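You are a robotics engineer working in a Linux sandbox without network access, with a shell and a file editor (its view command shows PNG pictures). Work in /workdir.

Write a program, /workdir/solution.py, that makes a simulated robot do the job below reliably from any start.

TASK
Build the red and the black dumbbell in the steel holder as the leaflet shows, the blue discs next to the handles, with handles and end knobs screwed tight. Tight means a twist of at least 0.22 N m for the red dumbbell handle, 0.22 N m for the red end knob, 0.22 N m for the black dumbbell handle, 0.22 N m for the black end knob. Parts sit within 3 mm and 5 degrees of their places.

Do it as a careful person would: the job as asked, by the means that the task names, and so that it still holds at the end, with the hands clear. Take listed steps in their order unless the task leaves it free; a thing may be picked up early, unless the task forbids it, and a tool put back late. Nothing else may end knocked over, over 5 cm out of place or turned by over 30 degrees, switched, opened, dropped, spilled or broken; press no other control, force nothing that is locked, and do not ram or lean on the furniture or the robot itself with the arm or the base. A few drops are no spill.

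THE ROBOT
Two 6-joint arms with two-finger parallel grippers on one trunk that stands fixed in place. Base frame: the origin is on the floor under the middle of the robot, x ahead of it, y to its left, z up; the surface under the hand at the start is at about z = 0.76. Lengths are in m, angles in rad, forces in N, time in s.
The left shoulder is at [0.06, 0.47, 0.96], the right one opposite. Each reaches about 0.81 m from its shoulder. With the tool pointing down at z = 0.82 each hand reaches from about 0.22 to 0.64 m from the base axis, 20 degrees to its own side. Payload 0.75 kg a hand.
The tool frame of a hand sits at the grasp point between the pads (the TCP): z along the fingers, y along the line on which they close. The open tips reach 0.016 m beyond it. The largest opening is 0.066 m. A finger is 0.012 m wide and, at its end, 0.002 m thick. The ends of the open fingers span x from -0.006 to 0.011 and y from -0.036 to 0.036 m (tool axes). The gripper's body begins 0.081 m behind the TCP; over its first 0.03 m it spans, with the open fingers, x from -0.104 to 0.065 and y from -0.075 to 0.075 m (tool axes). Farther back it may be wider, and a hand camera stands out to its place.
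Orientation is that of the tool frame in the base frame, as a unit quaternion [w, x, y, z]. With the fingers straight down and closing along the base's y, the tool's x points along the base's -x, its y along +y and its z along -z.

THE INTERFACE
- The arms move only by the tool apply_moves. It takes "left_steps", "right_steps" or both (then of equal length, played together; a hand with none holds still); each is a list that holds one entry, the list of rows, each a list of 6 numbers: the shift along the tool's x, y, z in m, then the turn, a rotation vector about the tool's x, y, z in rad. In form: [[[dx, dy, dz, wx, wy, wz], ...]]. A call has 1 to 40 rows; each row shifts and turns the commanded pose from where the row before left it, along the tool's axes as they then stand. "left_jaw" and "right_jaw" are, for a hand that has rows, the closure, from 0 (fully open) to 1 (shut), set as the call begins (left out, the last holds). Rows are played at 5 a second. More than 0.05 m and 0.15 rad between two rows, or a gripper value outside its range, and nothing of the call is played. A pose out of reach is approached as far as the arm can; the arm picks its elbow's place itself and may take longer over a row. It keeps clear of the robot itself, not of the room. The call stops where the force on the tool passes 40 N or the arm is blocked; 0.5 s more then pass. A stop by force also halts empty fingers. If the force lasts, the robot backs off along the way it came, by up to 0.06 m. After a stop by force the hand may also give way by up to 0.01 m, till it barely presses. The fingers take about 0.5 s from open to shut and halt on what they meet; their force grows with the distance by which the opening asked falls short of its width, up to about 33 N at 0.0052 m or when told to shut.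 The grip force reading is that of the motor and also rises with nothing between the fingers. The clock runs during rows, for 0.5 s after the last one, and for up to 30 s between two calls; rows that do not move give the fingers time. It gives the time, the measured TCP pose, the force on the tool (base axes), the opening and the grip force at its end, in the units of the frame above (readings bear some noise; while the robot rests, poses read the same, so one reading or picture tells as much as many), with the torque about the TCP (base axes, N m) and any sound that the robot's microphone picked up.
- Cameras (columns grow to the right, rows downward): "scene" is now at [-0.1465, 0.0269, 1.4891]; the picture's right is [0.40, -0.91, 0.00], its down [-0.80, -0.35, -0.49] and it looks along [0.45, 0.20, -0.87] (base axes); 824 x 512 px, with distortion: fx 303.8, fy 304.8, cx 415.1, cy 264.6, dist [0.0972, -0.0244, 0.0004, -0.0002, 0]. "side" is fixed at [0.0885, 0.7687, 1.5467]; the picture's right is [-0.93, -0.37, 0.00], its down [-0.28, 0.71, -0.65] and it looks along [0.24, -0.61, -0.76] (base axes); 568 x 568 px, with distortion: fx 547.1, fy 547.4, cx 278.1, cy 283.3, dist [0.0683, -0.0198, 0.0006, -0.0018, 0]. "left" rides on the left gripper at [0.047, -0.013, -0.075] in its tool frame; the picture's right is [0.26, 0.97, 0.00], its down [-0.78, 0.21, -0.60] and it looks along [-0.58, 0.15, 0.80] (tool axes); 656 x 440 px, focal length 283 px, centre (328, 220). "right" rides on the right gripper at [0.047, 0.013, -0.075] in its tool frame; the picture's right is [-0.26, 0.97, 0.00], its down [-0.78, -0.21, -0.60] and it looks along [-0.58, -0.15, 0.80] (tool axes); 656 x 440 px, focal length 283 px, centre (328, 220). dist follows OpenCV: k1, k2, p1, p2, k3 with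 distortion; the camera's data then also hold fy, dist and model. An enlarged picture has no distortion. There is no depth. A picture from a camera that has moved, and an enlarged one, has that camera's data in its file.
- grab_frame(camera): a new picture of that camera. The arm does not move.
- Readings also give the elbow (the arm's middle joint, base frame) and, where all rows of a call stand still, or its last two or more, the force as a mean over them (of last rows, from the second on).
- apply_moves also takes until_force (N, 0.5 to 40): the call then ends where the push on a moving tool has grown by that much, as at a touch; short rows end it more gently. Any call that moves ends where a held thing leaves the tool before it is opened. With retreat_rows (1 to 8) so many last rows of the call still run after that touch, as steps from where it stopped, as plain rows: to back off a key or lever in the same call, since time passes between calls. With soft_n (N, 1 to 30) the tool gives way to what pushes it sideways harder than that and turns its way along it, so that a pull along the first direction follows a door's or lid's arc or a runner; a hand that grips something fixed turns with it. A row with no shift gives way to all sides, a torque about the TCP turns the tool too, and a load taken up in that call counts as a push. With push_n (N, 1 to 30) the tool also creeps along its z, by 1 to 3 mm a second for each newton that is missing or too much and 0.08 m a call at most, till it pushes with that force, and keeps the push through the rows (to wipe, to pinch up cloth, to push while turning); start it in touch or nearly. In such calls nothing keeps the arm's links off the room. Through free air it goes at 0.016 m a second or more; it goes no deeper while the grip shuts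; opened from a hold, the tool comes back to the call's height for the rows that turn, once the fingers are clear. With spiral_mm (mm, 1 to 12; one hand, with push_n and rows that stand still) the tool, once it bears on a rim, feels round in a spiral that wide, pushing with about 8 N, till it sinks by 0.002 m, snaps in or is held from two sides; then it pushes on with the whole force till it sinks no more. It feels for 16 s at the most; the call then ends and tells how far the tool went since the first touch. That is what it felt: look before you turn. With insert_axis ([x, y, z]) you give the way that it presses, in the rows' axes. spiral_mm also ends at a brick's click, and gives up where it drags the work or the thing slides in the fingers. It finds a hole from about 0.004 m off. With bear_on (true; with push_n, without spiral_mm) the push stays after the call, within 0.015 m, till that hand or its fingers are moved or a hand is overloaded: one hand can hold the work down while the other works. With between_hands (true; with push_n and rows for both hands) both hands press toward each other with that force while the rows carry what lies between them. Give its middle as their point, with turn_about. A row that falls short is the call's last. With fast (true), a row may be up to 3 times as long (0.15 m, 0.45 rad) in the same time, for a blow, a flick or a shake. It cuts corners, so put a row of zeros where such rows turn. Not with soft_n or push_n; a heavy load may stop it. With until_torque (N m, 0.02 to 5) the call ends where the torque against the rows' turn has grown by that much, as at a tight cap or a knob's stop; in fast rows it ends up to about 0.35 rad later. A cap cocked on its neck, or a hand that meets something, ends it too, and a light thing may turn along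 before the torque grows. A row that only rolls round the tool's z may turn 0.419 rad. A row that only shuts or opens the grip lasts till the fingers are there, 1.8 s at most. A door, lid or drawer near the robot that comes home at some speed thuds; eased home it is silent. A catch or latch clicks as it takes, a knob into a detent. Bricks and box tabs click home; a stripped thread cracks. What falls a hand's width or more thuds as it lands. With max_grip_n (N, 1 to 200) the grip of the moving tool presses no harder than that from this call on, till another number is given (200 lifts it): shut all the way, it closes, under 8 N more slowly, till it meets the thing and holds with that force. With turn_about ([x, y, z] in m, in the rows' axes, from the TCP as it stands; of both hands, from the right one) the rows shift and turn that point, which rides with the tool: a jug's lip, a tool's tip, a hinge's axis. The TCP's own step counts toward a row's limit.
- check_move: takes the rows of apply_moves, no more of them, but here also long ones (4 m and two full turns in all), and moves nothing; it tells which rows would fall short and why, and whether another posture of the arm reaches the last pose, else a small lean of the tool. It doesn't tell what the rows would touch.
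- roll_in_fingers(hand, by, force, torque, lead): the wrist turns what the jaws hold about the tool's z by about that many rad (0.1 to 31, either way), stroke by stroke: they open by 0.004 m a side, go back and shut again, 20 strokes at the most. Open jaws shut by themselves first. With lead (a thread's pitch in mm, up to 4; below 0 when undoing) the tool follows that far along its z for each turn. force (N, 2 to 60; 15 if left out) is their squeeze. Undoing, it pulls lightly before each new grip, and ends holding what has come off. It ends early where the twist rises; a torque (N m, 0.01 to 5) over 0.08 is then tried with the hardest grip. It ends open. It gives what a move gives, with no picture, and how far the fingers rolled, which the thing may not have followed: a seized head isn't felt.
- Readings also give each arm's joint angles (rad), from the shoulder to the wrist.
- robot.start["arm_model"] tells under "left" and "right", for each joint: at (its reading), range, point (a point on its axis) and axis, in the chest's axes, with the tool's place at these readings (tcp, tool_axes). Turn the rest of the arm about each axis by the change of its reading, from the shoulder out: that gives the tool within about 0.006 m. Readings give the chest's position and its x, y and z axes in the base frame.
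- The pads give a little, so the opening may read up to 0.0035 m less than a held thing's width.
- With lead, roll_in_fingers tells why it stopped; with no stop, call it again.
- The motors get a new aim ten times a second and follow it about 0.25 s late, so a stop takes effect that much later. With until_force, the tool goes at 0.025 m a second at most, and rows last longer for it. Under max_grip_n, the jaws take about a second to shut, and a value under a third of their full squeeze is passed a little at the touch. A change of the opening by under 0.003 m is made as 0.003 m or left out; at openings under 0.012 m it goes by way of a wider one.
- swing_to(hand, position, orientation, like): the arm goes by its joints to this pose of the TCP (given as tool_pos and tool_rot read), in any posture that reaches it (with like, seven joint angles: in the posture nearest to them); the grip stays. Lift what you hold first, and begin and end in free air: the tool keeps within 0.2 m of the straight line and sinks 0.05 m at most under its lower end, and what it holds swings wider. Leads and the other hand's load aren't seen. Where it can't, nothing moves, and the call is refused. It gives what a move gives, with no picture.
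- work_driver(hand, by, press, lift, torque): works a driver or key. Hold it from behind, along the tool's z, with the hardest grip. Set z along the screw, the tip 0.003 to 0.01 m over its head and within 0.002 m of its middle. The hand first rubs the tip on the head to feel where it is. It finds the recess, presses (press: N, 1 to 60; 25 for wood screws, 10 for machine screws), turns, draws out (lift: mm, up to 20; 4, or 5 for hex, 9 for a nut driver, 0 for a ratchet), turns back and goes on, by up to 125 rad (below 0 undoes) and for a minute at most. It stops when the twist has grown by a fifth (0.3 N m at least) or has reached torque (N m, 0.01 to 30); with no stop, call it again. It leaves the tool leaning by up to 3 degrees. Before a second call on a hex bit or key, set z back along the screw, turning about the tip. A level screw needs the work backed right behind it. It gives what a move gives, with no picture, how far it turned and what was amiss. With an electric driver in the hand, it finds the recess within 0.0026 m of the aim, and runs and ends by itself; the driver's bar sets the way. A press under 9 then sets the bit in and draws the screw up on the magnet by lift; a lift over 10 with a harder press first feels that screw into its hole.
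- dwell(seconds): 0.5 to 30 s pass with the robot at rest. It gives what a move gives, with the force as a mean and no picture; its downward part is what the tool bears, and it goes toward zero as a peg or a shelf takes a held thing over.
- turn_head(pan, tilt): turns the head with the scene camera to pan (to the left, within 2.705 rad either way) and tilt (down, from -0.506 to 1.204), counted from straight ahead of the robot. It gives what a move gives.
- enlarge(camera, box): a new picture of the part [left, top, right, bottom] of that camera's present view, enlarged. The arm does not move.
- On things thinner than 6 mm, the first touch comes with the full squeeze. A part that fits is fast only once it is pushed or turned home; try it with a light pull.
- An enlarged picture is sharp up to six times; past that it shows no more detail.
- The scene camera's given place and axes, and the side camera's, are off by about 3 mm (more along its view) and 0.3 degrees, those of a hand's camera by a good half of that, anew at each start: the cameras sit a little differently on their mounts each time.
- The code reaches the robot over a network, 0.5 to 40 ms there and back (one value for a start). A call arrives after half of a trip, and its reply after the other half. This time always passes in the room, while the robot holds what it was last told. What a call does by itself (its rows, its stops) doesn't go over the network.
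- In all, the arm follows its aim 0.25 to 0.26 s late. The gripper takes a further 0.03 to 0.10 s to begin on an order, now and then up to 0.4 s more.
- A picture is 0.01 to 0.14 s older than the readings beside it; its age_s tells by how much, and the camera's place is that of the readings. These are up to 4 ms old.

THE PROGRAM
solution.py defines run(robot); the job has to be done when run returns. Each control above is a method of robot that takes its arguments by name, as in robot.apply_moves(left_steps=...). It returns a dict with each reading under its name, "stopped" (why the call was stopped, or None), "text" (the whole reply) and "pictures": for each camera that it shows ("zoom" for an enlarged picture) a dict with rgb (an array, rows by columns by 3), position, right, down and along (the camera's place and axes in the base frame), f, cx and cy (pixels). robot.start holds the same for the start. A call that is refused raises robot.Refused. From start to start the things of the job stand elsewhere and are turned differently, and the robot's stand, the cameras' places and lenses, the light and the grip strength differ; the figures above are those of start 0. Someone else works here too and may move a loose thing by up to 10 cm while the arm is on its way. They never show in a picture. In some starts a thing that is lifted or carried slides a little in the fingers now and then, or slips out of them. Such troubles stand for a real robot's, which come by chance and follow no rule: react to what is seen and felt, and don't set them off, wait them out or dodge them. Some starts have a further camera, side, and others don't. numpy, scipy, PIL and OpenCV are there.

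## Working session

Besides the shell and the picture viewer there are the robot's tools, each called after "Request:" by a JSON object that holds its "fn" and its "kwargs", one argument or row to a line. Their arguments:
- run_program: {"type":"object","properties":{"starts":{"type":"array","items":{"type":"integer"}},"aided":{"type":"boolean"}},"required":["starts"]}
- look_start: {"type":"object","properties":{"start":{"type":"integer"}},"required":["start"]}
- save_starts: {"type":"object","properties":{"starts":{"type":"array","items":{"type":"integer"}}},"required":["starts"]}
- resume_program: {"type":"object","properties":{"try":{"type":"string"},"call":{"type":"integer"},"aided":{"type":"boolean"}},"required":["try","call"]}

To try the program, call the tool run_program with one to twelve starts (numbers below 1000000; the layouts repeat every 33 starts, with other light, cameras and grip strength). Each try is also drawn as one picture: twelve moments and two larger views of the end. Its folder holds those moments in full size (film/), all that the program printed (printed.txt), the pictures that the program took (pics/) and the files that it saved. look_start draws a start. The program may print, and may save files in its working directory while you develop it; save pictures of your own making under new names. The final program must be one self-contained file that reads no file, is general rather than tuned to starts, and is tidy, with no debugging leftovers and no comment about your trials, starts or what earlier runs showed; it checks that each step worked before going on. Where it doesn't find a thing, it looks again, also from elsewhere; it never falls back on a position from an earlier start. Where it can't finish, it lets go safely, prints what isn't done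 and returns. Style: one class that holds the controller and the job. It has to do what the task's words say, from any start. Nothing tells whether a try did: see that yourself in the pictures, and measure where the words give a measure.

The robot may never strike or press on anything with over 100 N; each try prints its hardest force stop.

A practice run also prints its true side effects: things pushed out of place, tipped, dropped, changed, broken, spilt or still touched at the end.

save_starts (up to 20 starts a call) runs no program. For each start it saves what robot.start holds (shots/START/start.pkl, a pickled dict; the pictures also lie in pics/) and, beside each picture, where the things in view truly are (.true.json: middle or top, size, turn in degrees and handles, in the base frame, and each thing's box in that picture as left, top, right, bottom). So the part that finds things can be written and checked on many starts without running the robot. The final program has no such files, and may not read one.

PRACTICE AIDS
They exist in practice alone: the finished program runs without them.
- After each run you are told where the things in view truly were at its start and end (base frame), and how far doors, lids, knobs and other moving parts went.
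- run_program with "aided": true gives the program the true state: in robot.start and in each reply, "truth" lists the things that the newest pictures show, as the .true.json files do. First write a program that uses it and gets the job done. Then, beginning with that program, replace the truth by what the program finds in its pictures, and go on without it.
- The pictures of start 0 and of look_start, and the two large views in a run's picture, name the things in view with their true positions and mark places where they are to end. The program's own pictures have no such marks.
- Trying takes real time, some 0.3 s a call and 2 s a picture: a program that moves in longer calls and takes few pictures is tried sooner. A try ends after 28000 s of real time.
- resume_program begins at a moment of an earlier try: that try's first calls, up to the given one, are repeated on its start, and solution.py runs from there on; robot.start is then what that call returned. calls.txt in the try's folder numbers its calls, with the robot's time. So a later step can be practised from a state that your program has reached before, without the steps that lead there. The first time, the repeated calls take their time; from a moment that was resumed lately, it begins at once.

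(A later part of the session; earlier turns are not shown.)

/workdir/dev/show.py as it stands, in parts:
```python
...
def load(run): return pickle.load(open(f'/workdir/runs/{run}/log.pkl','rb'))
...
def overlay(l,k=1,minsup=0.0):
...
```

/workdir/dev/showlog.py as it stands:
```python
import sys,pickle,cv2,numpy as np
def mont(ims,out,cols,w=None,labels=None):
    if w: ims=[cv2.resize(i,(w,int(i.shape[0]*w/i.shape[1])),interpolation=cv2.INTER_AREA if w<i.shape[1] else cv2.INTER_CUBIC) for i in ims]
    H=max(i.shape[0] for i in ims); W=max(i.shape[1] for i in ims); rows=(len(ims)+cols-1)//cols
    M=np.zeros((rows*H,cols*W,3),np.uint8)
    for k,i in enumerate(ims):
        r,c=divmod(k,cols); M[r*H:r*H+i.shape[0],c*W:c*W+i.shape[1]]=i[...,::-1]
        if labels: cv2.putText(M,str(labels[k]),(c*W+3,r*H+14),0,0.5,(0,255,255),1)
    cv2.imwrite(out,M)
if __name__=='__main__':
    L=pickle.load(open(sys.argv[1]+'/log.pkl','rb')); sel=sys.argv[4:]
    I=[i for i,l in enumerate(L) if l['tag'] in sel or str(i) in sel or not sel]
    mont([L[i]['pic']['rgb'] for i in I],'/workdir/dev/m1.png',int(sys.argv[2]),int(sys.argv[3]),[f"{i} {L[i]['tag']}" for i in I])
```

Request:
{"fn": "run_program", "kwargs": {
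  "starts": [0,1,2,4,19,24],
  "aided": true
}}

```text
start 0: the program ran to its end; ended at 991 s after 427 calls; force stops 0; side effects: bell black handle is still touched; picture: runs/027_start0/film.png
truly, at the start (base frame, m): steel dumbbell holder middle [0.366, 0.149, 0.77], turned 8.0 degrees; red dumbbell end middle [0.441, 0.45, 0.809], turned -87.0 degrees; small weight disc middle [0.277, 0.53, 0.771], turned -87.0 degrees; middle weight disc middle [0.365, -0.115, 0.773], turned -90.0 degrees; large weight disc middle [0.365, 0.358, 0.774], turned -87.0 degrees; large weight disc middle [0.285, -0.027, 0.774], turned -90.0 degrees; middle weight disc middle [0.285, -0.203, 0.773], turned -90.0 degrees; small weight disc middle [0.281, 0.442, 0.771], turned -87.0 degrees; black dumbbell end middle [0.445, -0.115, 0.809], turned -90.0 degrees; small weight disc middle [0.365, -0.203, 0.771], turned -90.0 degrees; middle weight disc middle [0.361, 0.446, 0.773], turned -87.0 degrees; large weight disc middle [0.285, 0.354, 0.774], turned -87.0 degrees; large weight disc middle [0.285, -0.115, 0.774], turned -90.0 degrees; middle weight disc middle [0.357, 0.534, 0.773], turned -87.0 degrees; small weight disc middle [0.365, -0.027, 0.771], turned -90.0 degrees; red dumbbell handle middle [0.437, 0.538, 0.86], turned -87.0 degrees
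truly, at the end (base frame, m): steel dumbbell holder middle [0.366, 0.149, 0.77], turned 8.0 degrees; red dumbbell end middle [0.423, 0.157, 0.817], turned -55.0 degrees; small weight disc middle [0.423, 0.157, 0.801], turned -147.0 degrees; middle weight disc middle [0.365, -0.115, 0.773], turned -90.0 degrees; large weight disc middle [0.423, 0.157, 0.837], turned -111.0 degrees; large weight disc middle [0.285, -0.026, 0.774], turned -90.0 degrees; middle weight disc middle [0.309, 0.141, 0.818], turned -63.0 degrees; small weight disc middle [0.281, 0.442, 0.771], turned -87.0 degrees; black dumbbell end middle [0.309, 0.141, 0.817], turned -112.0 degrees; small weight disc middle [0.364, -0.203, 0.771], turned -90.0 degrees; middle weight disc middle [0.424, 0.157, 0.818], turned -111.0 degrees; large weight disc middle [0.285, 0.354, 0.774], turned -87.0 degrees; large weight disc middle [0.308, 0.141, 0.837], turned -78.0 degrees; middle weight disc middle [0.357, 0.534, 0.773], turned -87.0 degrees; small weight disc middle [0.309, 0.141, 0.801], turned -100.0 degrees; red dumbbell handle middle [0.423, 0.157, 0.943], turned -157.0 degrees
0.55] err [-0.03 -0.23  0.06]
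     align 4 [ 0.02 -0.06 -0.38] [ 0.02 -0.07  0.1 ]
     plumb -8 lag 0.5 [0.1  0.06]
     plumb 35 lag -1.4 [-1.1   1.02]
    gap 0.0112
    hold True 0.81 [ -1.36  -0.56 144.55] d [-2.89 -0.56  0.94] [ 0.13 -1.06 -0.  ] err [ 0.83  0.74 -1.29] 1
    tip 0.81 [0.37 0.08 0.16]
    hold True 0.86 [ -1.72  -0.4  144.26] d [-0.37  0.16 -0.29] [-0.08 -0.21  0.  ] err [1.48 0.02 0.35] 1
     align 5 [-0.09 -0.49 -0.96] [-0.02  0.    0.1 ]
     plumb -13 lag 1.3 [ 0.31 -0.41]
     plumb 85 lag -1.4 [-0.53  0.58]
    locate red handle True 0.85 moved [-0.71  1.01 -0.05] err [ 0.66 -0.13  0.27]
  placed red handle True [0.45 0.73 5.77]
     align 4 [ 0.86 -0.2  -1.62] [0.03 0.44 0.28]
   stroke 0.0 None 0.1110526034993829 0.038 [-0.55 -1.08 -1.66]
     align 1 [ 0.05 -0.35 -0.78] [ 0.1  -0.04 -0.15]
   stroke 0.83 None 0.07988814273339061 0.0373 [ 0.16 -0.14 -1.81]
     align 3 [ 0.15 -0.45 -0.81] [ 0.09 -0.04  0.1 ]
   stroke 1.67 None 0.10957054346049865 0.038 [ 0.47  0.26 -1.13]
     align 3 [-0.34 -0.34  0.94] [-0.08  0.1  -0.15]
   >> 382 ['stopped in row 30 (left hand): the torque grew by the amount asked; the commanded pose is now the measured one']
   stroke 2.5 stopped in row 30 (left hand): the torque grew by the amount asked; the commanded pose is now the measured one -0.22002618539398347 0.0393 [ 0.06 -0.15  1.61]
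     0 -0.18 -0.4 0.0393
     1 0.1 -0.4 0.0393
     2 0.16 0.33 0.0393
     3 0.099 0.89 0.0393
     4 0.189 1.3 0.0393
     5 0.189 1.78 0.0393
     6 0.3 2.27 0.0393
     7 0.25 2.76 0.0393
     8 0.57 2.76 0.0393
     plumb 108 lag 0.8 [-0.45  0.45]
#393 t=917 9 black handle
   pick right black handle lean 0 roll 0
    locate black handle True 0.82 moved [-1.15  0.71  0.81] err None
     align 4 [ 0.62  0.07 -0.85] [-0.02  0.06  0.19]
     plumb -7 lag 2.8 [-0.41 -0.1 ]
     plumb 35 lag -1.5 [-1.49 -0.81]
    gap 0.0112
    hold True 0.83 [ -0.97  -0.14 146.91] d [-3.49 -0.14  0.43] [-0.09 -1.23  0.  ] err None None
    hold True 0.83 [ -0.57  -0.15 150.89] d [ 0.41 -0.01  3.98] [0.  0.2 0. ] err None None
     align 2 [ 0.81  0.76 -0.25] [ 0.05 -0.03 -0.25]
     plumb -13 lag 3.8 [-0.3  -0.25]
     plumb 85 lag -10.5 [-0.89 -1.68]
   pick left black handle lean 0 roll 0
    locate black handle True 0.86 moved [-1.86 -1.26  1.29] err None
     align 2 [-0.27 -0.74 -0.25] [-0.    0.08  0.27]
     plumb -8 lag -4.6 [-0.1 -0.1]
ERROR 424 the left hand did not get hold of the black handle
END 427 cpu 34 [5, 4]

start 1: the program ran to its end; ended at 1955 s after 812 calls; force stops 0; side effects: none; picture: runs/027_start1/film.png
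truly, at the start (base frame, m): steel dumbbell holder middle [0.352, 0.156, 0.77], turned 150.0 degrees; red dumbbell end middle [0.445, 0.435, 0.809], turned -90.0 degrees; small weight disc middle [0.285, 0.523, 0.771], turned -90.0 degrees; middle weight disc middle [0.365, -0.115, 0.773], turned -90.0 degrees; large weight disc middle [0.365, 0.347, 0.774], turned -90.0 degrees; large weight disc middle [0.285, -0.027, 0.774], turned -90.0 degrees; middle weight disc middle [0.285, -0.203, 0.773], turned -90.0 degrees; small weight disc middle [0.285, 0.435, 0.771], turned -90.0 degrees; black dumbbell end middle [0.445, -0.115, 0.809], turned -90.0 degrees; small weight disc middle [0.365, -0.203, 0.771], turned -90.0 degrees; middle weight disc middle [0.365, 0.435, 0.773], turned -90.0 degrees; large weight disc middle [0.285, 0.347, 0.774], turned -90.0 degrees; large weight disc middle [0.285, -0.115, 0.774], turned -90.0 degrees; middle weight disc middle [0.365, 0.523, 0.773], turned -90.0 degrees; small weight disc middle [0.365, -0.027, 0.771], turned -90.0 degrees; red dumbbell handle middle [0.445, 0.523, 0.86], turned -90.0 degrees
truly, at the end (base frame, m): steel dumbbell holder middle [0.353, 0.156, 0.77], turned 149.0 degrees; red dumbbell end middle [0.303, 0.186, 0.817], turned -33.0 degrees; small weight disc middle [0.303, 0.186, 0.801], turned -156.0 degrees; middle weight disc middle [0.402, 0.127, 1.0], turned -123.0 degrees; large weight disc middle [0.303, 0.186, 0.837], turned -121.0 degrees; large weight disc middle [0.402, 0.127, 0.981], turned -70.0 degrees; middle weight disc middle [0.403, 0.127, 0.818], turned -75.0 degrees; small weight disc middle [0.302, 0.186, 1.016], turned -130.0 degrees; black dumbbell end middle [0.402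, 0.127, 0.817], turned -93.0 degrees; small weight disc middle [0.402, 0.127, 1.016], turned -100.0 degrees; middle weight disc middle [0.302, 0.186, 0.818], turned -121.0 degrees; large weight disc middle [0.303, 0.186, 0.981], turned -112.0 degrees; large weight disc middle [0.403, 0.127, 0.837], turned -72.0 degrees; middle weight disc middle [0.303, 0.186, 1.0], turned -153.0 degrees; small weight disc middle [0.402, 0.127, 0.801], turned -95.0 degrees; red dumbbell handle middle [0.303, 0.186, 0.943], turned -167.0 degrees
0961358 0.0416 [ 0.66 -0.59  1.  ]
     align 3 [-0.85 -0.24  1.67] [-0.37 -0.1   0.62]
   >> 744 ['left hand out of reach, approached as far as the arm can: row 4 (row 4: joint 6 at its end (1 is at the shoulder); short by 0.002 m and 0.122 rad)']
   stroke 0.83 None 0.12157274850597144 0.0416 [ 0.56 -0.21  1.69]
     align 3 [-0.33 -0.83  1.34] [-0.08  0.1   0.69]
   >> 753 ['left hand out of reach, approached as far as the arm can: row 4 (row 4: joint 6 at its end (1 is at the shoulder); short by 0.001 m and 0.122 rad)']
   stroke 1.67 None 0.09071135532062977 0.0421 [0.75 0.78 1.23]
     align 1 [-0.65 -0.21 -0.15] [0.18 0.   7.73]
   >> 760 ['left hand out of reach, approached as far as the arm can: row 5 (row 5: joint 6 at its end (1 is at the shoulder); short by 0.003 m and 0.122 rad)']
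   stroke 2.5 None 0.15075632071298092 0.0416 [ 0.15 -0.37 -0.36]
     align 4 [-0.17  0.98 -1.12] [ 0.3  -0.06  0.51]
   >> 770 ['left hand out of reach, approached as far as the arm can: row 5 (row 5: joint 6 at its end (1 is at the shoulder); short by 0.001 m and 0.122 rad)']
   stroke 3.33 None 0.09185752303651035 0.0416 [ 1.17  0.29 -1.03]
     align 2 [-0.76  0.19 -0.85] [0.6  0.15 0.77]
   >> 778 ['left hand out of reach, approached as far as the arm can: row 5 (row 5: joint 6 at its end (1 is at the shoulder); short by 0.002 m and 0.122 rad)']
   stroke 4.17 None 0.10965775298575342 0.0416 [ 0.98  0.31 -0.5 ]
     align 2 [-0.31 -0.05 -1.09] [0.02 0.16 0.82]
   >> 786 ['left hand out of reach, approached as far as the arm can: row 5 (row 5: joint 6 at its end (1 is at the shoulder); short by 0.002 m and 0.122 rad)']
   stroke 5.0 None 0.0988261634458422 0.0416 [ 0.89 -0.49 -1.21]
     align 4 [ 0.17  0.1  -0.62] [ 0.2  -0.13  0.01]
   >> 795 ['stopped in row 13 (left hand): the torque grew by the amount asked; the commanded pose is now the measured one']
   stroke 5.83 stopped in row 13 (left hand): the torque grew by the amount asked; the commanded pose is now the measured one -0.2511559461248552 0.0416 [-1.08  0.36  0.58]
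     0 -0.12 -0.58 0.0416
     1 0.079 -0.13 0.0416
     2 0.11 0.22 0.0416
     3 0.2 0.35 0.0416
     4 0.34 0.8 0.0416
     5 0.4 1.6 0.0416
     6 0.36 2.18 0.0416
     7 0.33 2.77 0.0416
     8 0.55 2.99 0.0416
     plumb 51 lag -0.6 [0.23 0.63]
#806 t=1944 17 black knob
   pick right black knob lean 8 roll 11
    locate black knob False 0.94 moved [0. 0. 0.] err None
ERROR 809 the black knob is not where it was
END 812 cpu 54 [9, 8]

start 2: the program ran to its end; ended at 2437 s after 971 calls; force stops 0; side effects: bell black small low is still touched; picture: runs/027_start2/film.png
truly, at the start (base frame, m): steel dumbbell holder middle [0.393, 0.188, 0.77], turned -19.0 degrees; red dumbbell end middle [0.442, 0.43, 0.809], turned -94.0 degrees; small weight disc middle [0.288, 0.529, 0.771], turned -94.0 degrees; middle weight disc middle [0.365, -0.115, 0.773], turned -90.0 degrees; large weight disc middle [0.356, 0.347, 0.774], turned -94.0 degrees; large weight disc middle [0.285, -0.027, 0.774], turned -90.0 degrees; middle weight disc middle [0.285, -0.203, 0.773], turned -90.0 degrees; small weight disc middle [0.282, 0.441, 0.771], turned -94.0 degrees; black dumbbell end middle [0.451, -0.138, 0.809], turned -1.0 degrees; small weight disc middle [0.365, -0.203, 0.771], turned -90.0 degrees; middle weight disc middle [0.362, 0.435, 0.773], turned -94.0 degrees; large weight disc middle [0.276, 0.353, 0.774], turned -94.0 degrees; large weight disc middle [0.285, -0.115, 0.774], turned -90.0 degrees; middle weight disc middle [0.368, 0.523, 0.773], turned -94.0 degrees; small weight disc middle [0.365, -0.027, 0.771], turned -90.0 degrees; red dumbbell handle middle [0.448, 0.517, 0.86], turned -94.0 degrees
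truly, at the end (base frame, m): steel dumbbell holder middle [0.393, 0.188, 0.77], turned -19.0 degrees; red dumbbell end middle [0.338, 0.207, 0.817], turned -22.0 degrees; small weight disc middle [0.337, 0.207, 0.801], turned -152.0 degrees; middle weight disc middle [0.447, 0.17, 1.0], turned -116.0 degrees; large weight disc middle [0.338, 0.207, 0.837], turned -117.0 degrees; large weight disc middle [0.447, 0.17, 0.981], turned -64.0 degrees; middle weight disc middle [0.447, 0.169, 0.818], turned -51.0 degrees; small weight disc middle [0.338, 0.207, 1.016], turned -130.0 degrees; black dumbbell end middle [0.447, 0.169, 0.817], turned 158.0 degrees; small weight disc middle [0.448, 0.169, 1.016], turned -107.0 degrees; middle weight disc middle [0.338, 0.207, 0.818], turned -103.0 degrees; large weight disc middle [0.338, 0.207, 0.981], turned -125.0 degrees; large weight disc middle [0.447, 0.169, 0.837], turned -62.0 degrees; middle weight disc middle [0.338, 0.207, 1.0], turned -148.0 degrees; small weight disc middle [0.447, 0.17, 0.801], turned -89.0 degrees; red dumbbell handle middle [0.338, 0.207, 0.943], turned -162.0 degrees
 [-0.22  0.03 -0.56] [ 0.19 -0.16 -0.02] err None None
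    tip 0.80 [0.15 0.52 2.72]
    hold True 0.89 [ 2.51  0.01 20.17] d [ 0.01 -0.02 -0.01] [ 0.05  0.04 -0.02] err None None
     align 7 [ 0.2  -0.65  1.11] [-0.01 -0.25  0.1 ]
     plumb -15 lag 4.2 [-1.    0.78]
     plumb 37 lag 1.0 [-0.42  0.27]
    locate black knob True 0.91 moved [ 1.33 -1.3  -0.07] err None
  placed black knob True [-0.79  0.39 11.62]
     align 1 [0.   0.2  0.18] [-0.19 -0.25 -0.06]
   >> 894 ['left hand out of reach, approached as far as the arm can: row 4 (row 4: joint 6 at its end (1 is at the shoulder); short by 0.001 m and 0.087 rad)']
   stroke 0.0 None 0.10960735884126546 0.0415 [0.11 0.2  0.41]
     align 3 [ 0.31 -0.52 -0.67] [ 0.02 -0.15  4.58]
   >> 903 ['left hand out of reach, approached as far as the arm can: row 5 (row 5: joint 6 at its end (1 is at the shoulder); short by 0.001 m and 0.087 rad)']
   stroke 0.83 None 0.07978915402970597 0.0415 [ 0.29  0.86 -0.43]
     align 5 [-0.02  0.36  0.27] [ 0.04 -0.34 -0.03]
   >> 914 ['left hand out of reach, approached as far as the arm can: row 4 (row 4: joint 6 at its end (1 is at the shoulder); short by 0.001 m and 0.087 rad)']
   stroke 1.67 None 0.08956645691370925 0.042 [-0.02  0.43  0.34]
     align 3 [-0.23  0.51 -1.68] [ 0.3  -0.1   0.15]
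   >> 923 ['left hand out of reach, approached as far as the arm can: row 4 (row 4: joint 6 at its end (1 is at the shoulder); short by 0.002 m and 0.087 rad)']
   stroke 2.5 None 0.0905572652878172 0.0415 [-1.45  1.97 -0.59]
     align 4 [-0.11 -0.01 -1.65] [0.08 0.32 0.56]
   >> 933 ['left hand out of reach, approached as far as the arm can: row 4 (row 4: joint 6 at its end (1 is at the shoulder); short by 0.001 m and 0.087 rad)']
   stroke 3.33 None 0.07967441411555715 0.0415 [-0.35  0.65 -3.05]
     align 7 [ 0.56  1.07 -1.54] [ 0.12 -0.26  0.03]
   >> 946 ['left hand out of reach, approached as far as the arm can: row 4 (row 4: joint 6 at its end (1 is at the shoulder); short by 0.002 m and 0.087 rad)']
   stroke 4.17 None 0.1319880235037686 0.0415 [-0.85  0.76 -0.71]
     align 5 [0.77 0.29 1.04] [ 0.13 -0.25  0.34]
   >> 957 ['left hand out of reach, approached as far as the arm can: row 4 (row 4: joint 6 at its end (1 is at the shoulder); short by 0.001 m and 0.087 rad)']
   stroke 5.0 None 0.08126658319480547 0.042 [-1.06  0.94  1.5 ]
     align 7 [ 1.26  0.03 -2.29] [ 0.21 -0.02 -0.2 ]
ERROR 968 the left hand did not get hold of the black knob
END 971 cpu 56 [9, 8]

start 4: the program ran to its end; ended at 2706 s after 1125 calls; force stops 0; side effects: none; picture: runs/027_start4/film.png
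truly, at the start (base frame, m): steel dumbbell holder middle [0.386, -0.136, 0.77], turned -150.0 degrees; red dumbbell end middle [0.445, 0.135, 0.809], turned -90.0 degrees; small weight disc middle [0.285, 0.223, 0.771], turned -90.0 degrees; middle weight disc middle [0.365, -0.415, 0.773], turned -90.0 degrees; large weight disc middle [0.365, 0.047, 0.774], turned -90.0 degrees; large weight disc middle [0.285, -0.327, 0.774], turned -90.0 degrees; middle weight disc middle [0.285, -0.503, 0.773], turned -90.0 degrees; small weight disc middle [0.285, 0.135, 0.771], turned -90.0 degrees; black dumbbell end middle [0.445, -0.415, 0.809], turned -90.0 degrees; small weight disc middle [0.365, -0.503, 0.771], turned -90.0 degrees; middle weight disc middle [0.365, 0.135, 0.773], turned -90.0 degrees; large weight disc middle [0.285, 0.047, 0.774], turned -90.0 degrees; large weight disc middle [0.285, -0.415, 0.774], turned -90.0 degrees; middle weight disc middle [0.365, 0.223, 0.773], turned -90.0 degrees; small weight disc middle [0.365, -0.327, 0.771], turned -90.0 degrees; red dumbbell handle middle [0.445, 0.223, 0.86], turned -90.0 degrees
truly, at the end (base frame, m): steel dumbbell holder middle [0.386, -0.136, 0.77], turned -150.0 degrees; red dumbbell end middle [0.436, -0.106, 0.817], turned -93.0 degrees; small weight disc middle [0.436, -0.107, 0.801], turned -100.0 degrees; middle weight disc middle [0.336, -0.165, 1.0], turned -57.0 degrees; large weight disc middle [0.436, -0.106, 0.837], turned -92.0 degrees; large weight disc middle [0.336, -0.165, 0.981], turned -78.0 degrees; middle weight disc middle [0.336, -0.165, 0.818], turned -36.0 degrees; small weight disc middle [0.436, -0.106, 1.016], turned -52.0 degrees; black dumbbell end middle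 [0.336, -0.165, 0.817], turned -153.0 degrees; small weight disc middle [0.336, -0.165, 1.016], turned -39.0 degrees; middle weight disc middle [0.437, -0.107, 0.818], turned -94.0 degrees; large weight disc middle [0.437, -0.106, 0.981], turned -111.0 degrees; large weight disc middle [0.336, -0.164, 0.837], turned -60.0 degrees; middle weight disc middle [0.436, -0.107, 1.0], turned -67.0 degrees; small weight disc middle [0.336, -0.165, 0.801], turned -70.0 degrees; red dumbbell handle middle [0.436, -0.106, 0.943], turned -154.0 degrees
oulder); short by 0.001 m and 0.122 rad)']
   stroke 0.0 None 0.13012775574380603 0.0416 [ 0.57  0.78 -1.52]
     align 2 [0.58 0.39 1.45] [0.26 0.12 6.51]
   >> 1063 ['right hand out of reach, approached as far as the arm can: row 5 (row 5: joint 6 at its end (1 is at the shoulder); short by 0.001 m and 0.122 rad)']
   stroke 0.83 None 0.12030359570960555 0.0416 [-0.06  0.09  1.58]
     align 4 [ 0.76  0.27 -0.07] [-0.01  0.07  0.14]
   >> 1073 ['right hand out of reach, approached as far as the arm can: row 4 (row 4: joint 6 at its end (1 is at the shoulder); short by 0.001 m and 0.122 rad)']
   stroke 1.67 None 0.11005308178366786 0.0416 [-0.47  0.79  0.05]
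     align 1 [-0.39 -0.32  0.57] [-0.1   0.06  6.68]
   >> 1080 ['right hand out of reach, approached as far as the arm can: row 5 (row 5: joint 6 at its end (1 is at the shoulder); short by 0.001 m and 0.122 rad)']
   stroke 2.5 None 0.1104856810343414 0.0416 [ 0.35 -0.11  0.52]
     align 1 [ 1.08 -0.12 -0.27] [0.25 0.01 6.4 ]
   >> 1087 ['right hand out of reach, approached as far as the arm can: row 5 (row 5: joint 6 at its end (1 is at the shoulder); short by 0.002 m and 0.105 rad)']
   stroke 3.33 None 0.12001421743085368 0.0416 [ 0.47  0.88 -0.58]
     align 2 [ 0.01 -0.43  1.18] [-0.14 -0.04  0.53]
   >> 1095 ['right hand out of reach, approached as far as the arm can: row 4 (row 4: joint 6 at its end (1 is at the shoulder); short by 0.001 m and 0.105 rad)']
   stroke 4.17 None 0.12906918959259656 0.0416 [ 0.68  0.87 -1.05]
     align 3 [-0.19 -0.73 -1.4 ] [-0.36  0.13 -0.09]
   >> 1104 ['right hand out of reach, approached as far as the arm can: row 4 (row 4: joint 6 at its end (1 is at the shoulder); short by 0.002 m and 0.105 rad)']
   stroke 5.0 None 0.13043454968750645 0.0416 [-0.25  0.78 -0.75]
     align 3 [ 0.34 -0.04 -1.69] [-0.32  0.33  0.35]
   >> 1112 ['stopped in row 13 (right hand): the torque grew by the amount asked; the commanded pose is now the measured one']
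   stroke 5.83 stopped in row 13 (right hand): the torque grew by the amount asked; the commanded pose is now the measured one -0.39997694347637025 0.0417 [-1.01  1.76  0.46]
     0 -0.13 -0.57 0.0416
     1 0.131 -0.48 0.0416
     2 0.161 -0.0 0.0416
     3 0.12 0.72 0.0416
     4 0.17 0.96 0.0416
     5 0.23 1.61 0.0416
     6 0.32 2.02 0.0416
     7 0.31 2.34 0.0416
     8 0.31 2.83 0.0416
     9 0.36 3.64 0.0416
     10 0.49 3.8 0.0416
     plumb 51 lag -0.6 [ 0.53 -1.78]
#1125 t=2706 18 done
END 1125 cpu 61 [9, 9]

start 19: the program ran to its end; ended at 2822 s after 1197 calls; force stops 0; side effects: none; picture: runs/027_start19/film.png
truly, at the start (base frame, m): steel dumbbell holder middle [0.459, 0.186, 0.77], turned 152.0 degrees; red dumbbell end middle [0.495, 0.485, 0.809], turned -90.0 degrees; small weight disc middle [0.335, 0.573, 0.771], turned -90.0 degrees; middle weight disc middle [0.415, -0.065, 0.773], turned -90.0 degrees; large weight disc middle [0.415, 0.397, 0.774], turned -90.0 degrees; large weight disc middle [0.335, 0.023, 0.774], turned -90.0 degrees; middle weight disc middle [0.335, -0.153, 0.773], turned -90.0 degrees; small weight disc middle [0.335, 0.485, 0.771], turned -90.0 degrees; black dumbbell end middle [0.495, -0.065, 0.809], turned -90.0 degrees; small weight disc middle [0.415, -0.153, 0.771], turned -90.0 degrees; middle weight disc middle [0.415, 0.485, 0.773], turned -90.0 degrees; large weight disc middle [0.335, 0.397, 0.774], turned -90.0 degrees; large weight disc middle [0.335, -0.065, 0.774], turned -90.0 degrees; middle weight disc middle [0.415, 0.573, 0.773], turned -90.0 degrees; small weight disc middle [0.415, 0.023, 0.771], turned -90.0 degrees; red dumbbell handle middle [0.495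, 0.573, 0.86], turned -90.0 degrees
truly, at the end (base frame, m): steel dumbbell holder middle [0.459, 0.186, 0.77], turned 152.0 degrees; red dumbbell end middle [0.408, 0.213, 0.817], turned -31.0 degrees; small weight disc middle [0.408, 0.213, 0.801], turned -150.0 degrees; middle weight disc middle [0.511, 0.159, 1.0], turned -70.0 degrees; large weight disc middle [0.408, 0.213, 0.837], turned -117.0 degrees; large weight disc middle [0.51, 0.158, 0.981], turned -68.0 degrees; middle weight disc middle [0.511, 0.159, 0.818], turned -74.0 degrees; small weight disc middle [0.407, 0.213, 1.016], turned -138.0 degrees; black dumbbell end middle [0.51, 0.159, 0.817], turned 29.0 degrees; small weight disc middle [0.511, 0.159, 1.016], turned -72.0 degrees; middle weight disc middle [0.407, 0.213, 0.818], turned -100.0 degrees; large weight disc middle [0.408, 0.213, 0.981], turned -111.0 degrees; large weight disc middle [0.51, 0.159, 0.837], turned -82.0 degrees; middle weight disc middle [0.408, 0.213, 1.0], turned -142.0 degrees; small weight disc middle [0.51, 0.159, 0.801], turned -105.0 degrees; red dumbbell handle middle [0.408, 0.213, 0.943], turned -161.0 degrees
4] [-0.12  0.26 -0.25]
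   stroke 3.5 None 0.13108462083252698 0.0414 [-0.93  1.3  -1.09]
     align 3 [-1.21 -0.19  0.7 ] [-0.05 -0.01 -0.48]
   stroke 3.67 None 0.02779076915172114 0.0418 [0.05 0.41 0.63]
     align 11 [-0.51  0.21 -0.17] [-0.25  0.32 -0.02]
   stroke 3.83 None 0.12087851615908031 0.0418 [-0.84  1.21 -0.73]
     align 2 [-0.11 -0.29  0.76] [-0.34  0.11  0.21]
   stroke 4.0 None 0.10411512325105121 0.0418 [-0.45  0.32  1.  ]
     align 2 [-0.7   0.21 -0.4 ] [-0.05  0.25  0.12]
   stroke 4.17 None 0.06003959974249926 0.0418 [-0.34  1.51 -0.25]
     align 1 [-0.3   0.4  -0.26] [ 0.02 -0.   -0.08]
   stroke 4.33 None 0.011494629560481895 0.0418 [ 0.25  0.81 -0.43]
     align 2 [ 0.1   0.6  -1.23] [0.03 0.11 0.13]
   stroke 4.5 None 0.09256217933851593 0.0414 [ 0.16  0.7  -0.79]
     align 5 [-0.21 -0.8   0.89] [-0.58  0.31  0.64]
   stroke 4.67 None 0.12560758299238858 0.0414 [-0.25 -0.09  0.33]
     align 2 [ 0.31  0.4  -1.55] [0.24 0.07 0.3 ]
   stroke 4.83 None -0.022402625084731002 0.0414 [ 0.86  1.2  -0.13]
     align 1 [ 0.9   0.3  -0.23] [-0.11 -0.1  -0.23]
   stroke 5.0 None 0.03863858213256319 0.0414 [0.56 0.71 0.11]
     align 5 [-0.5   1.    1.41] [-0.02  0.01  0.25]
   stroke 5.17 None 0.0423379189978419 0.0414 [0.36 0.3  1.24]
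     align 2 [-0.4   0.11  0.93] [ 0.01  0.36 -0.11]
   stroke 5.33 None 0.12890726660770907 0.0414 [-0.93  0.8   0.87]
     align 4 [-0.98 -0.41 -1.13] [-0.21  0.06 -0.01]
   stroke 5.5 None 0.07166529908368889 0.0414 [0.76 1.9  1.21]
     align 2 [0.2 0.1 1.3] [0.08 0.22 0.02]
   stroke 5.67 None 0.08147838709745284 0.0414 [-0.42  1.39  1.83]
     align 5 [ 0.61 -0.11 -0.36] [0.01 0.   0.02]
   stroke 5.83 None 0.07900617988836992 0.0414 [-0.03  1.5   2.18]
     align 1 [ 0.12  0.18 -0.93] [-0.1   0.03  0.01]
   >> 1182 ['stopped in row 4 (left hand): the torque grew by the amount asked; the commanded pose is now the measured one']
   stroke 6.0 stopped in row 4 (left hand): the torque grew by the amount asked; the commanded pose is now the measured one -0.28211471675961247 0.0418 [-2.2   0.49  2.52]
     0 -0.268 -0.57 0.0414
     1 0.198 -0.46 0.0414
     2 0.184 -0.21 0.0414
     3 0.204 0.42 0.0414
     4 0.221 1.19 0.0414
     5 0.113 1.92 0.0414
     6 0.137 2.02 0.0414
     7 0.298 2.44 0.0414
     8 0.304 3.06 0.0414
     9 0.236 3.57 0.0414
     10 0.328 4.3 0.0414
     11 0.302 4.82 0.0414
     12 0.447 5.08 0.0414
     plumb 49 lag -4.0 [-0.31 -0.1 ]
#1197 t=2822 18 done
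END 1197 cpu 61 [9, 9]

start 24: the program ran to its end; ended at 277 s after 125 calls; force stops 0; side effects: none; picture: runs/027_start24/film.png
truly, at the start (base frame, m): steel dumbbell holder middle [0.378, 0.146, 0.77], turned -27.0 degrees; red dumbbell end middle [0.445, 0.451, 0.809], turned -87.0 degrees; small weight disc middle [0.281, 0.531, 0.771], turned -87.0 degrees; middle weight disc middle [0.365, -0.115, 0.773], turned -90.0 degrees; large weight disc middle [0.369, 0.359, 0.774], turned -87.0 degrees; large weight disc middle [0.285, -0.027, 0.774], turned -90.0 degrees; middle weight disc middle [0.285, -0.203, 0.773], turned -90.0 degrees; small weight disc middle [0.285, 0.443, 0.771], turned -87.0 degrees; black dumbbell end middle [0.447, -0.133, 0.809], turned 52.0 degrees; small weight disc middle [0.365, -0.203, 0.771], turned -90.0 degrees; middle weight disc middle [0.365, 0.447, 0.773], turned -87.0 degrees; large weight disc middle [0.289, 0.355, 0.774], turned -87.0 degrees; large weight disc middle [0.285, -0.115, 0.774], turned -90.0 degrees; middle weight disc middle [0.361, 0.535, 0.773], turned -87.0 degrees; small weight disc middle [0.365, -0.027, 0.771], turned -90.0 degrees; red dumbbell handle middle [0.441, 0.539, 0.86], turned -87.0 degrees
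truly, at the end (base frame, m): steel dumbbell holder middle [0.378, 0.146, 0.77], turned -27.0 degrees; red dumbbell end middle [0.326, 0.172, 0.817], turned -27.0 degrees; small weight disc middle [0.281, 0.531, 0.771], turned -87.0 degrees; middle weight disc middle [0.365, -0.115, 0.773], turned -90.0 degrees; large weight disc middle [0.369, 0.359, 0.774], turned -87.0 degrees; large weight disc middle [0.285, -0.027, 0.774], turned -90.0 degrees; middle weight disc middle [0.285, -0.203, 0.773], turned -90.0 degrees; small weight disc middle [0.285, 0.443, 0.771], turned -87.0 degrees; black dumbbell end middle [0.35, 0.098, 0.781], turned -170.0 degrees; small weight disc middle [0.365, -0.203, 0.771], turned -90.0 degrees; middle weight disc middle [0.365, 0.447, 0.773], turned -87.0 degrees; large weight disc middle [0.289, 0.355, 0.774], turned -87.0 degrees; large weight disc middle [0.285, -0.115, 0.774], turned -90.0 degrees; middle weight disc middle [0.361, 0.535, 0.773], turned -87.0 degrees; small weight disc middle [0.365, -0.027, 0.771], turned -90.0 degrees; red dumbbell handle middle [0.441, 0.539, 0.86], turned -87.0 degrees
[ 1.16  0.27 -0.32 -2.76 -1.93  2.73] [-6.52  2.24  0.14] [-0.03  0.05 -0.02] [ 2.43 -0.07 -1.32] [-0.19  0.18  0.02]
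[-0.97 -0.73  0.33  2.07  1.23 -2.37] [2.04 3.01 0.86] [-0.61  0.17 -0.01] [ 1.03  1.76 -0.53] [-0.    0.04 -0.08]
#52 t=114 0 red end
   pick left red end lean 0 roll -90
    locate red end True 0.94 moved [ 0.12  0.19 -1.3 ] err [ 1.19  2.1  -1.81]
     align 2 [-0.2  -0.33 -0.44] [-0.02  0.01  0.26]
     plumb -8 lag -0.1 [0.09 0.28]
     plumb 35 lag -2.3 [-1.03 -0.04]
    gap 0.0114
    hold True 0.94 [ 0.73  0.19 83.69] d [-0.27  0.19 -0.18] [0.04 0.06 0.29] err [ 1.92  1.74 -0.9 ] 0
    hold True 0.90 [ 0.74  0.19 83.66] d [ 0.01  0.01 -0.03] [ 0.03 -0.02  0.03] err [ 0.38  2.27 -0.28] 1
     align 5 [-0.19 -0.03 -0.92] [-0.02 -0.02  0.21]
     plumb -16 lag 1.7 [ 0.1  -0.54]
     plumb 44 lag -3.5 [-0.38  1.02]
    locate red end True 0.87 moved [0.18 0.59 0.71] err [ 0.67  1.85 -0.51]
  placed red end True [-0.35 -0.92 -0.51]
#78 t=165 1 black end
   pick right black end lean 20 roll -135
    locate black end True 0.85 moved [ 0.21 -0.34  0.12] err [-1.47  1.64 -0.38]
     align 5 [-0.1  -0.29 -0.55] [-0.09 -0.02 -0.14]
     plumb -7 lag 3.9 [0.6  0.14]
     plumb 35 lag -1.8 [0.31 0.8 ]
    gap 0.0114
    hold True 0.86 [29.54  0.25 79.89] d [-0.14  0.25 -0.1 ] [-0.41 -0.08 -0.15] err [-1.42  1.29 -0.07] 0
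    hold True 0.89 [29.49  0.26 79.83] d [-0.05  0.01 -0.06] [-0.01 -0.05 -0.02] err [-0.64  3.24 -0.55] 1
     align 6 [-0.35  0.85 -0.3 ] [0.03 0.07 0.17]
     plumb -13 lag 2.7 [0.28 0.1 ]
     plumb 39 lag -7.4 [-1.98 -3.11]
   pick left black end lean 0 roll 0
    locate black end True 0.86 moved [-0.38 -0.71 -0.1 ] err [-0.32  2.37 -0.6 ]
     align 7 [ 0.77 -0.41  1.48] [-0.1  -0.03  0.05]
     plumb -9 lag 2.0 [ 0.45 -0.62]
     plumb 35 lag -6.6 [-0.62  2.16]
    gap 0.0112
    hold True 0.88 [ 2.68  0.09 84.99] d [-0.6   0.09 -0.18] [ 0.09 -0.1  -1.12] err [-1.34  1.99 -0.96] 1
   >> 122 ['stopped in row 7 (left hand): the held thing left the tool; the commanded pose is now the measured one']
ERROR 122 the black end slipped out of the left hand
END 125 cpu 21 [1, 0]
```

```bash
cd /workdir; cat > dev/last.py <<'E'
import sys; sys.path.insert(0,'/workdir/dev')
from show import *
ims=[];names=[]
for run in sys.argv[3:]:
    L=load(run)['log']
    for l in L[-int(sys.argv[1]):]: ims.append(overlay(l,1,0.5 if l['cam']=='scene' else 0)); names.append(f"{run} {l['tag']} {l['cam']} #{l['n']}")
mont(ims,'/workdir/dev/m1.png',int(sys.argv[1]),int(sys.argv[2]),names)
E
python3 dev/last.py 4 490 027_start0 027_start1 027_start2 027_start24
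```

```text
(no output)
```

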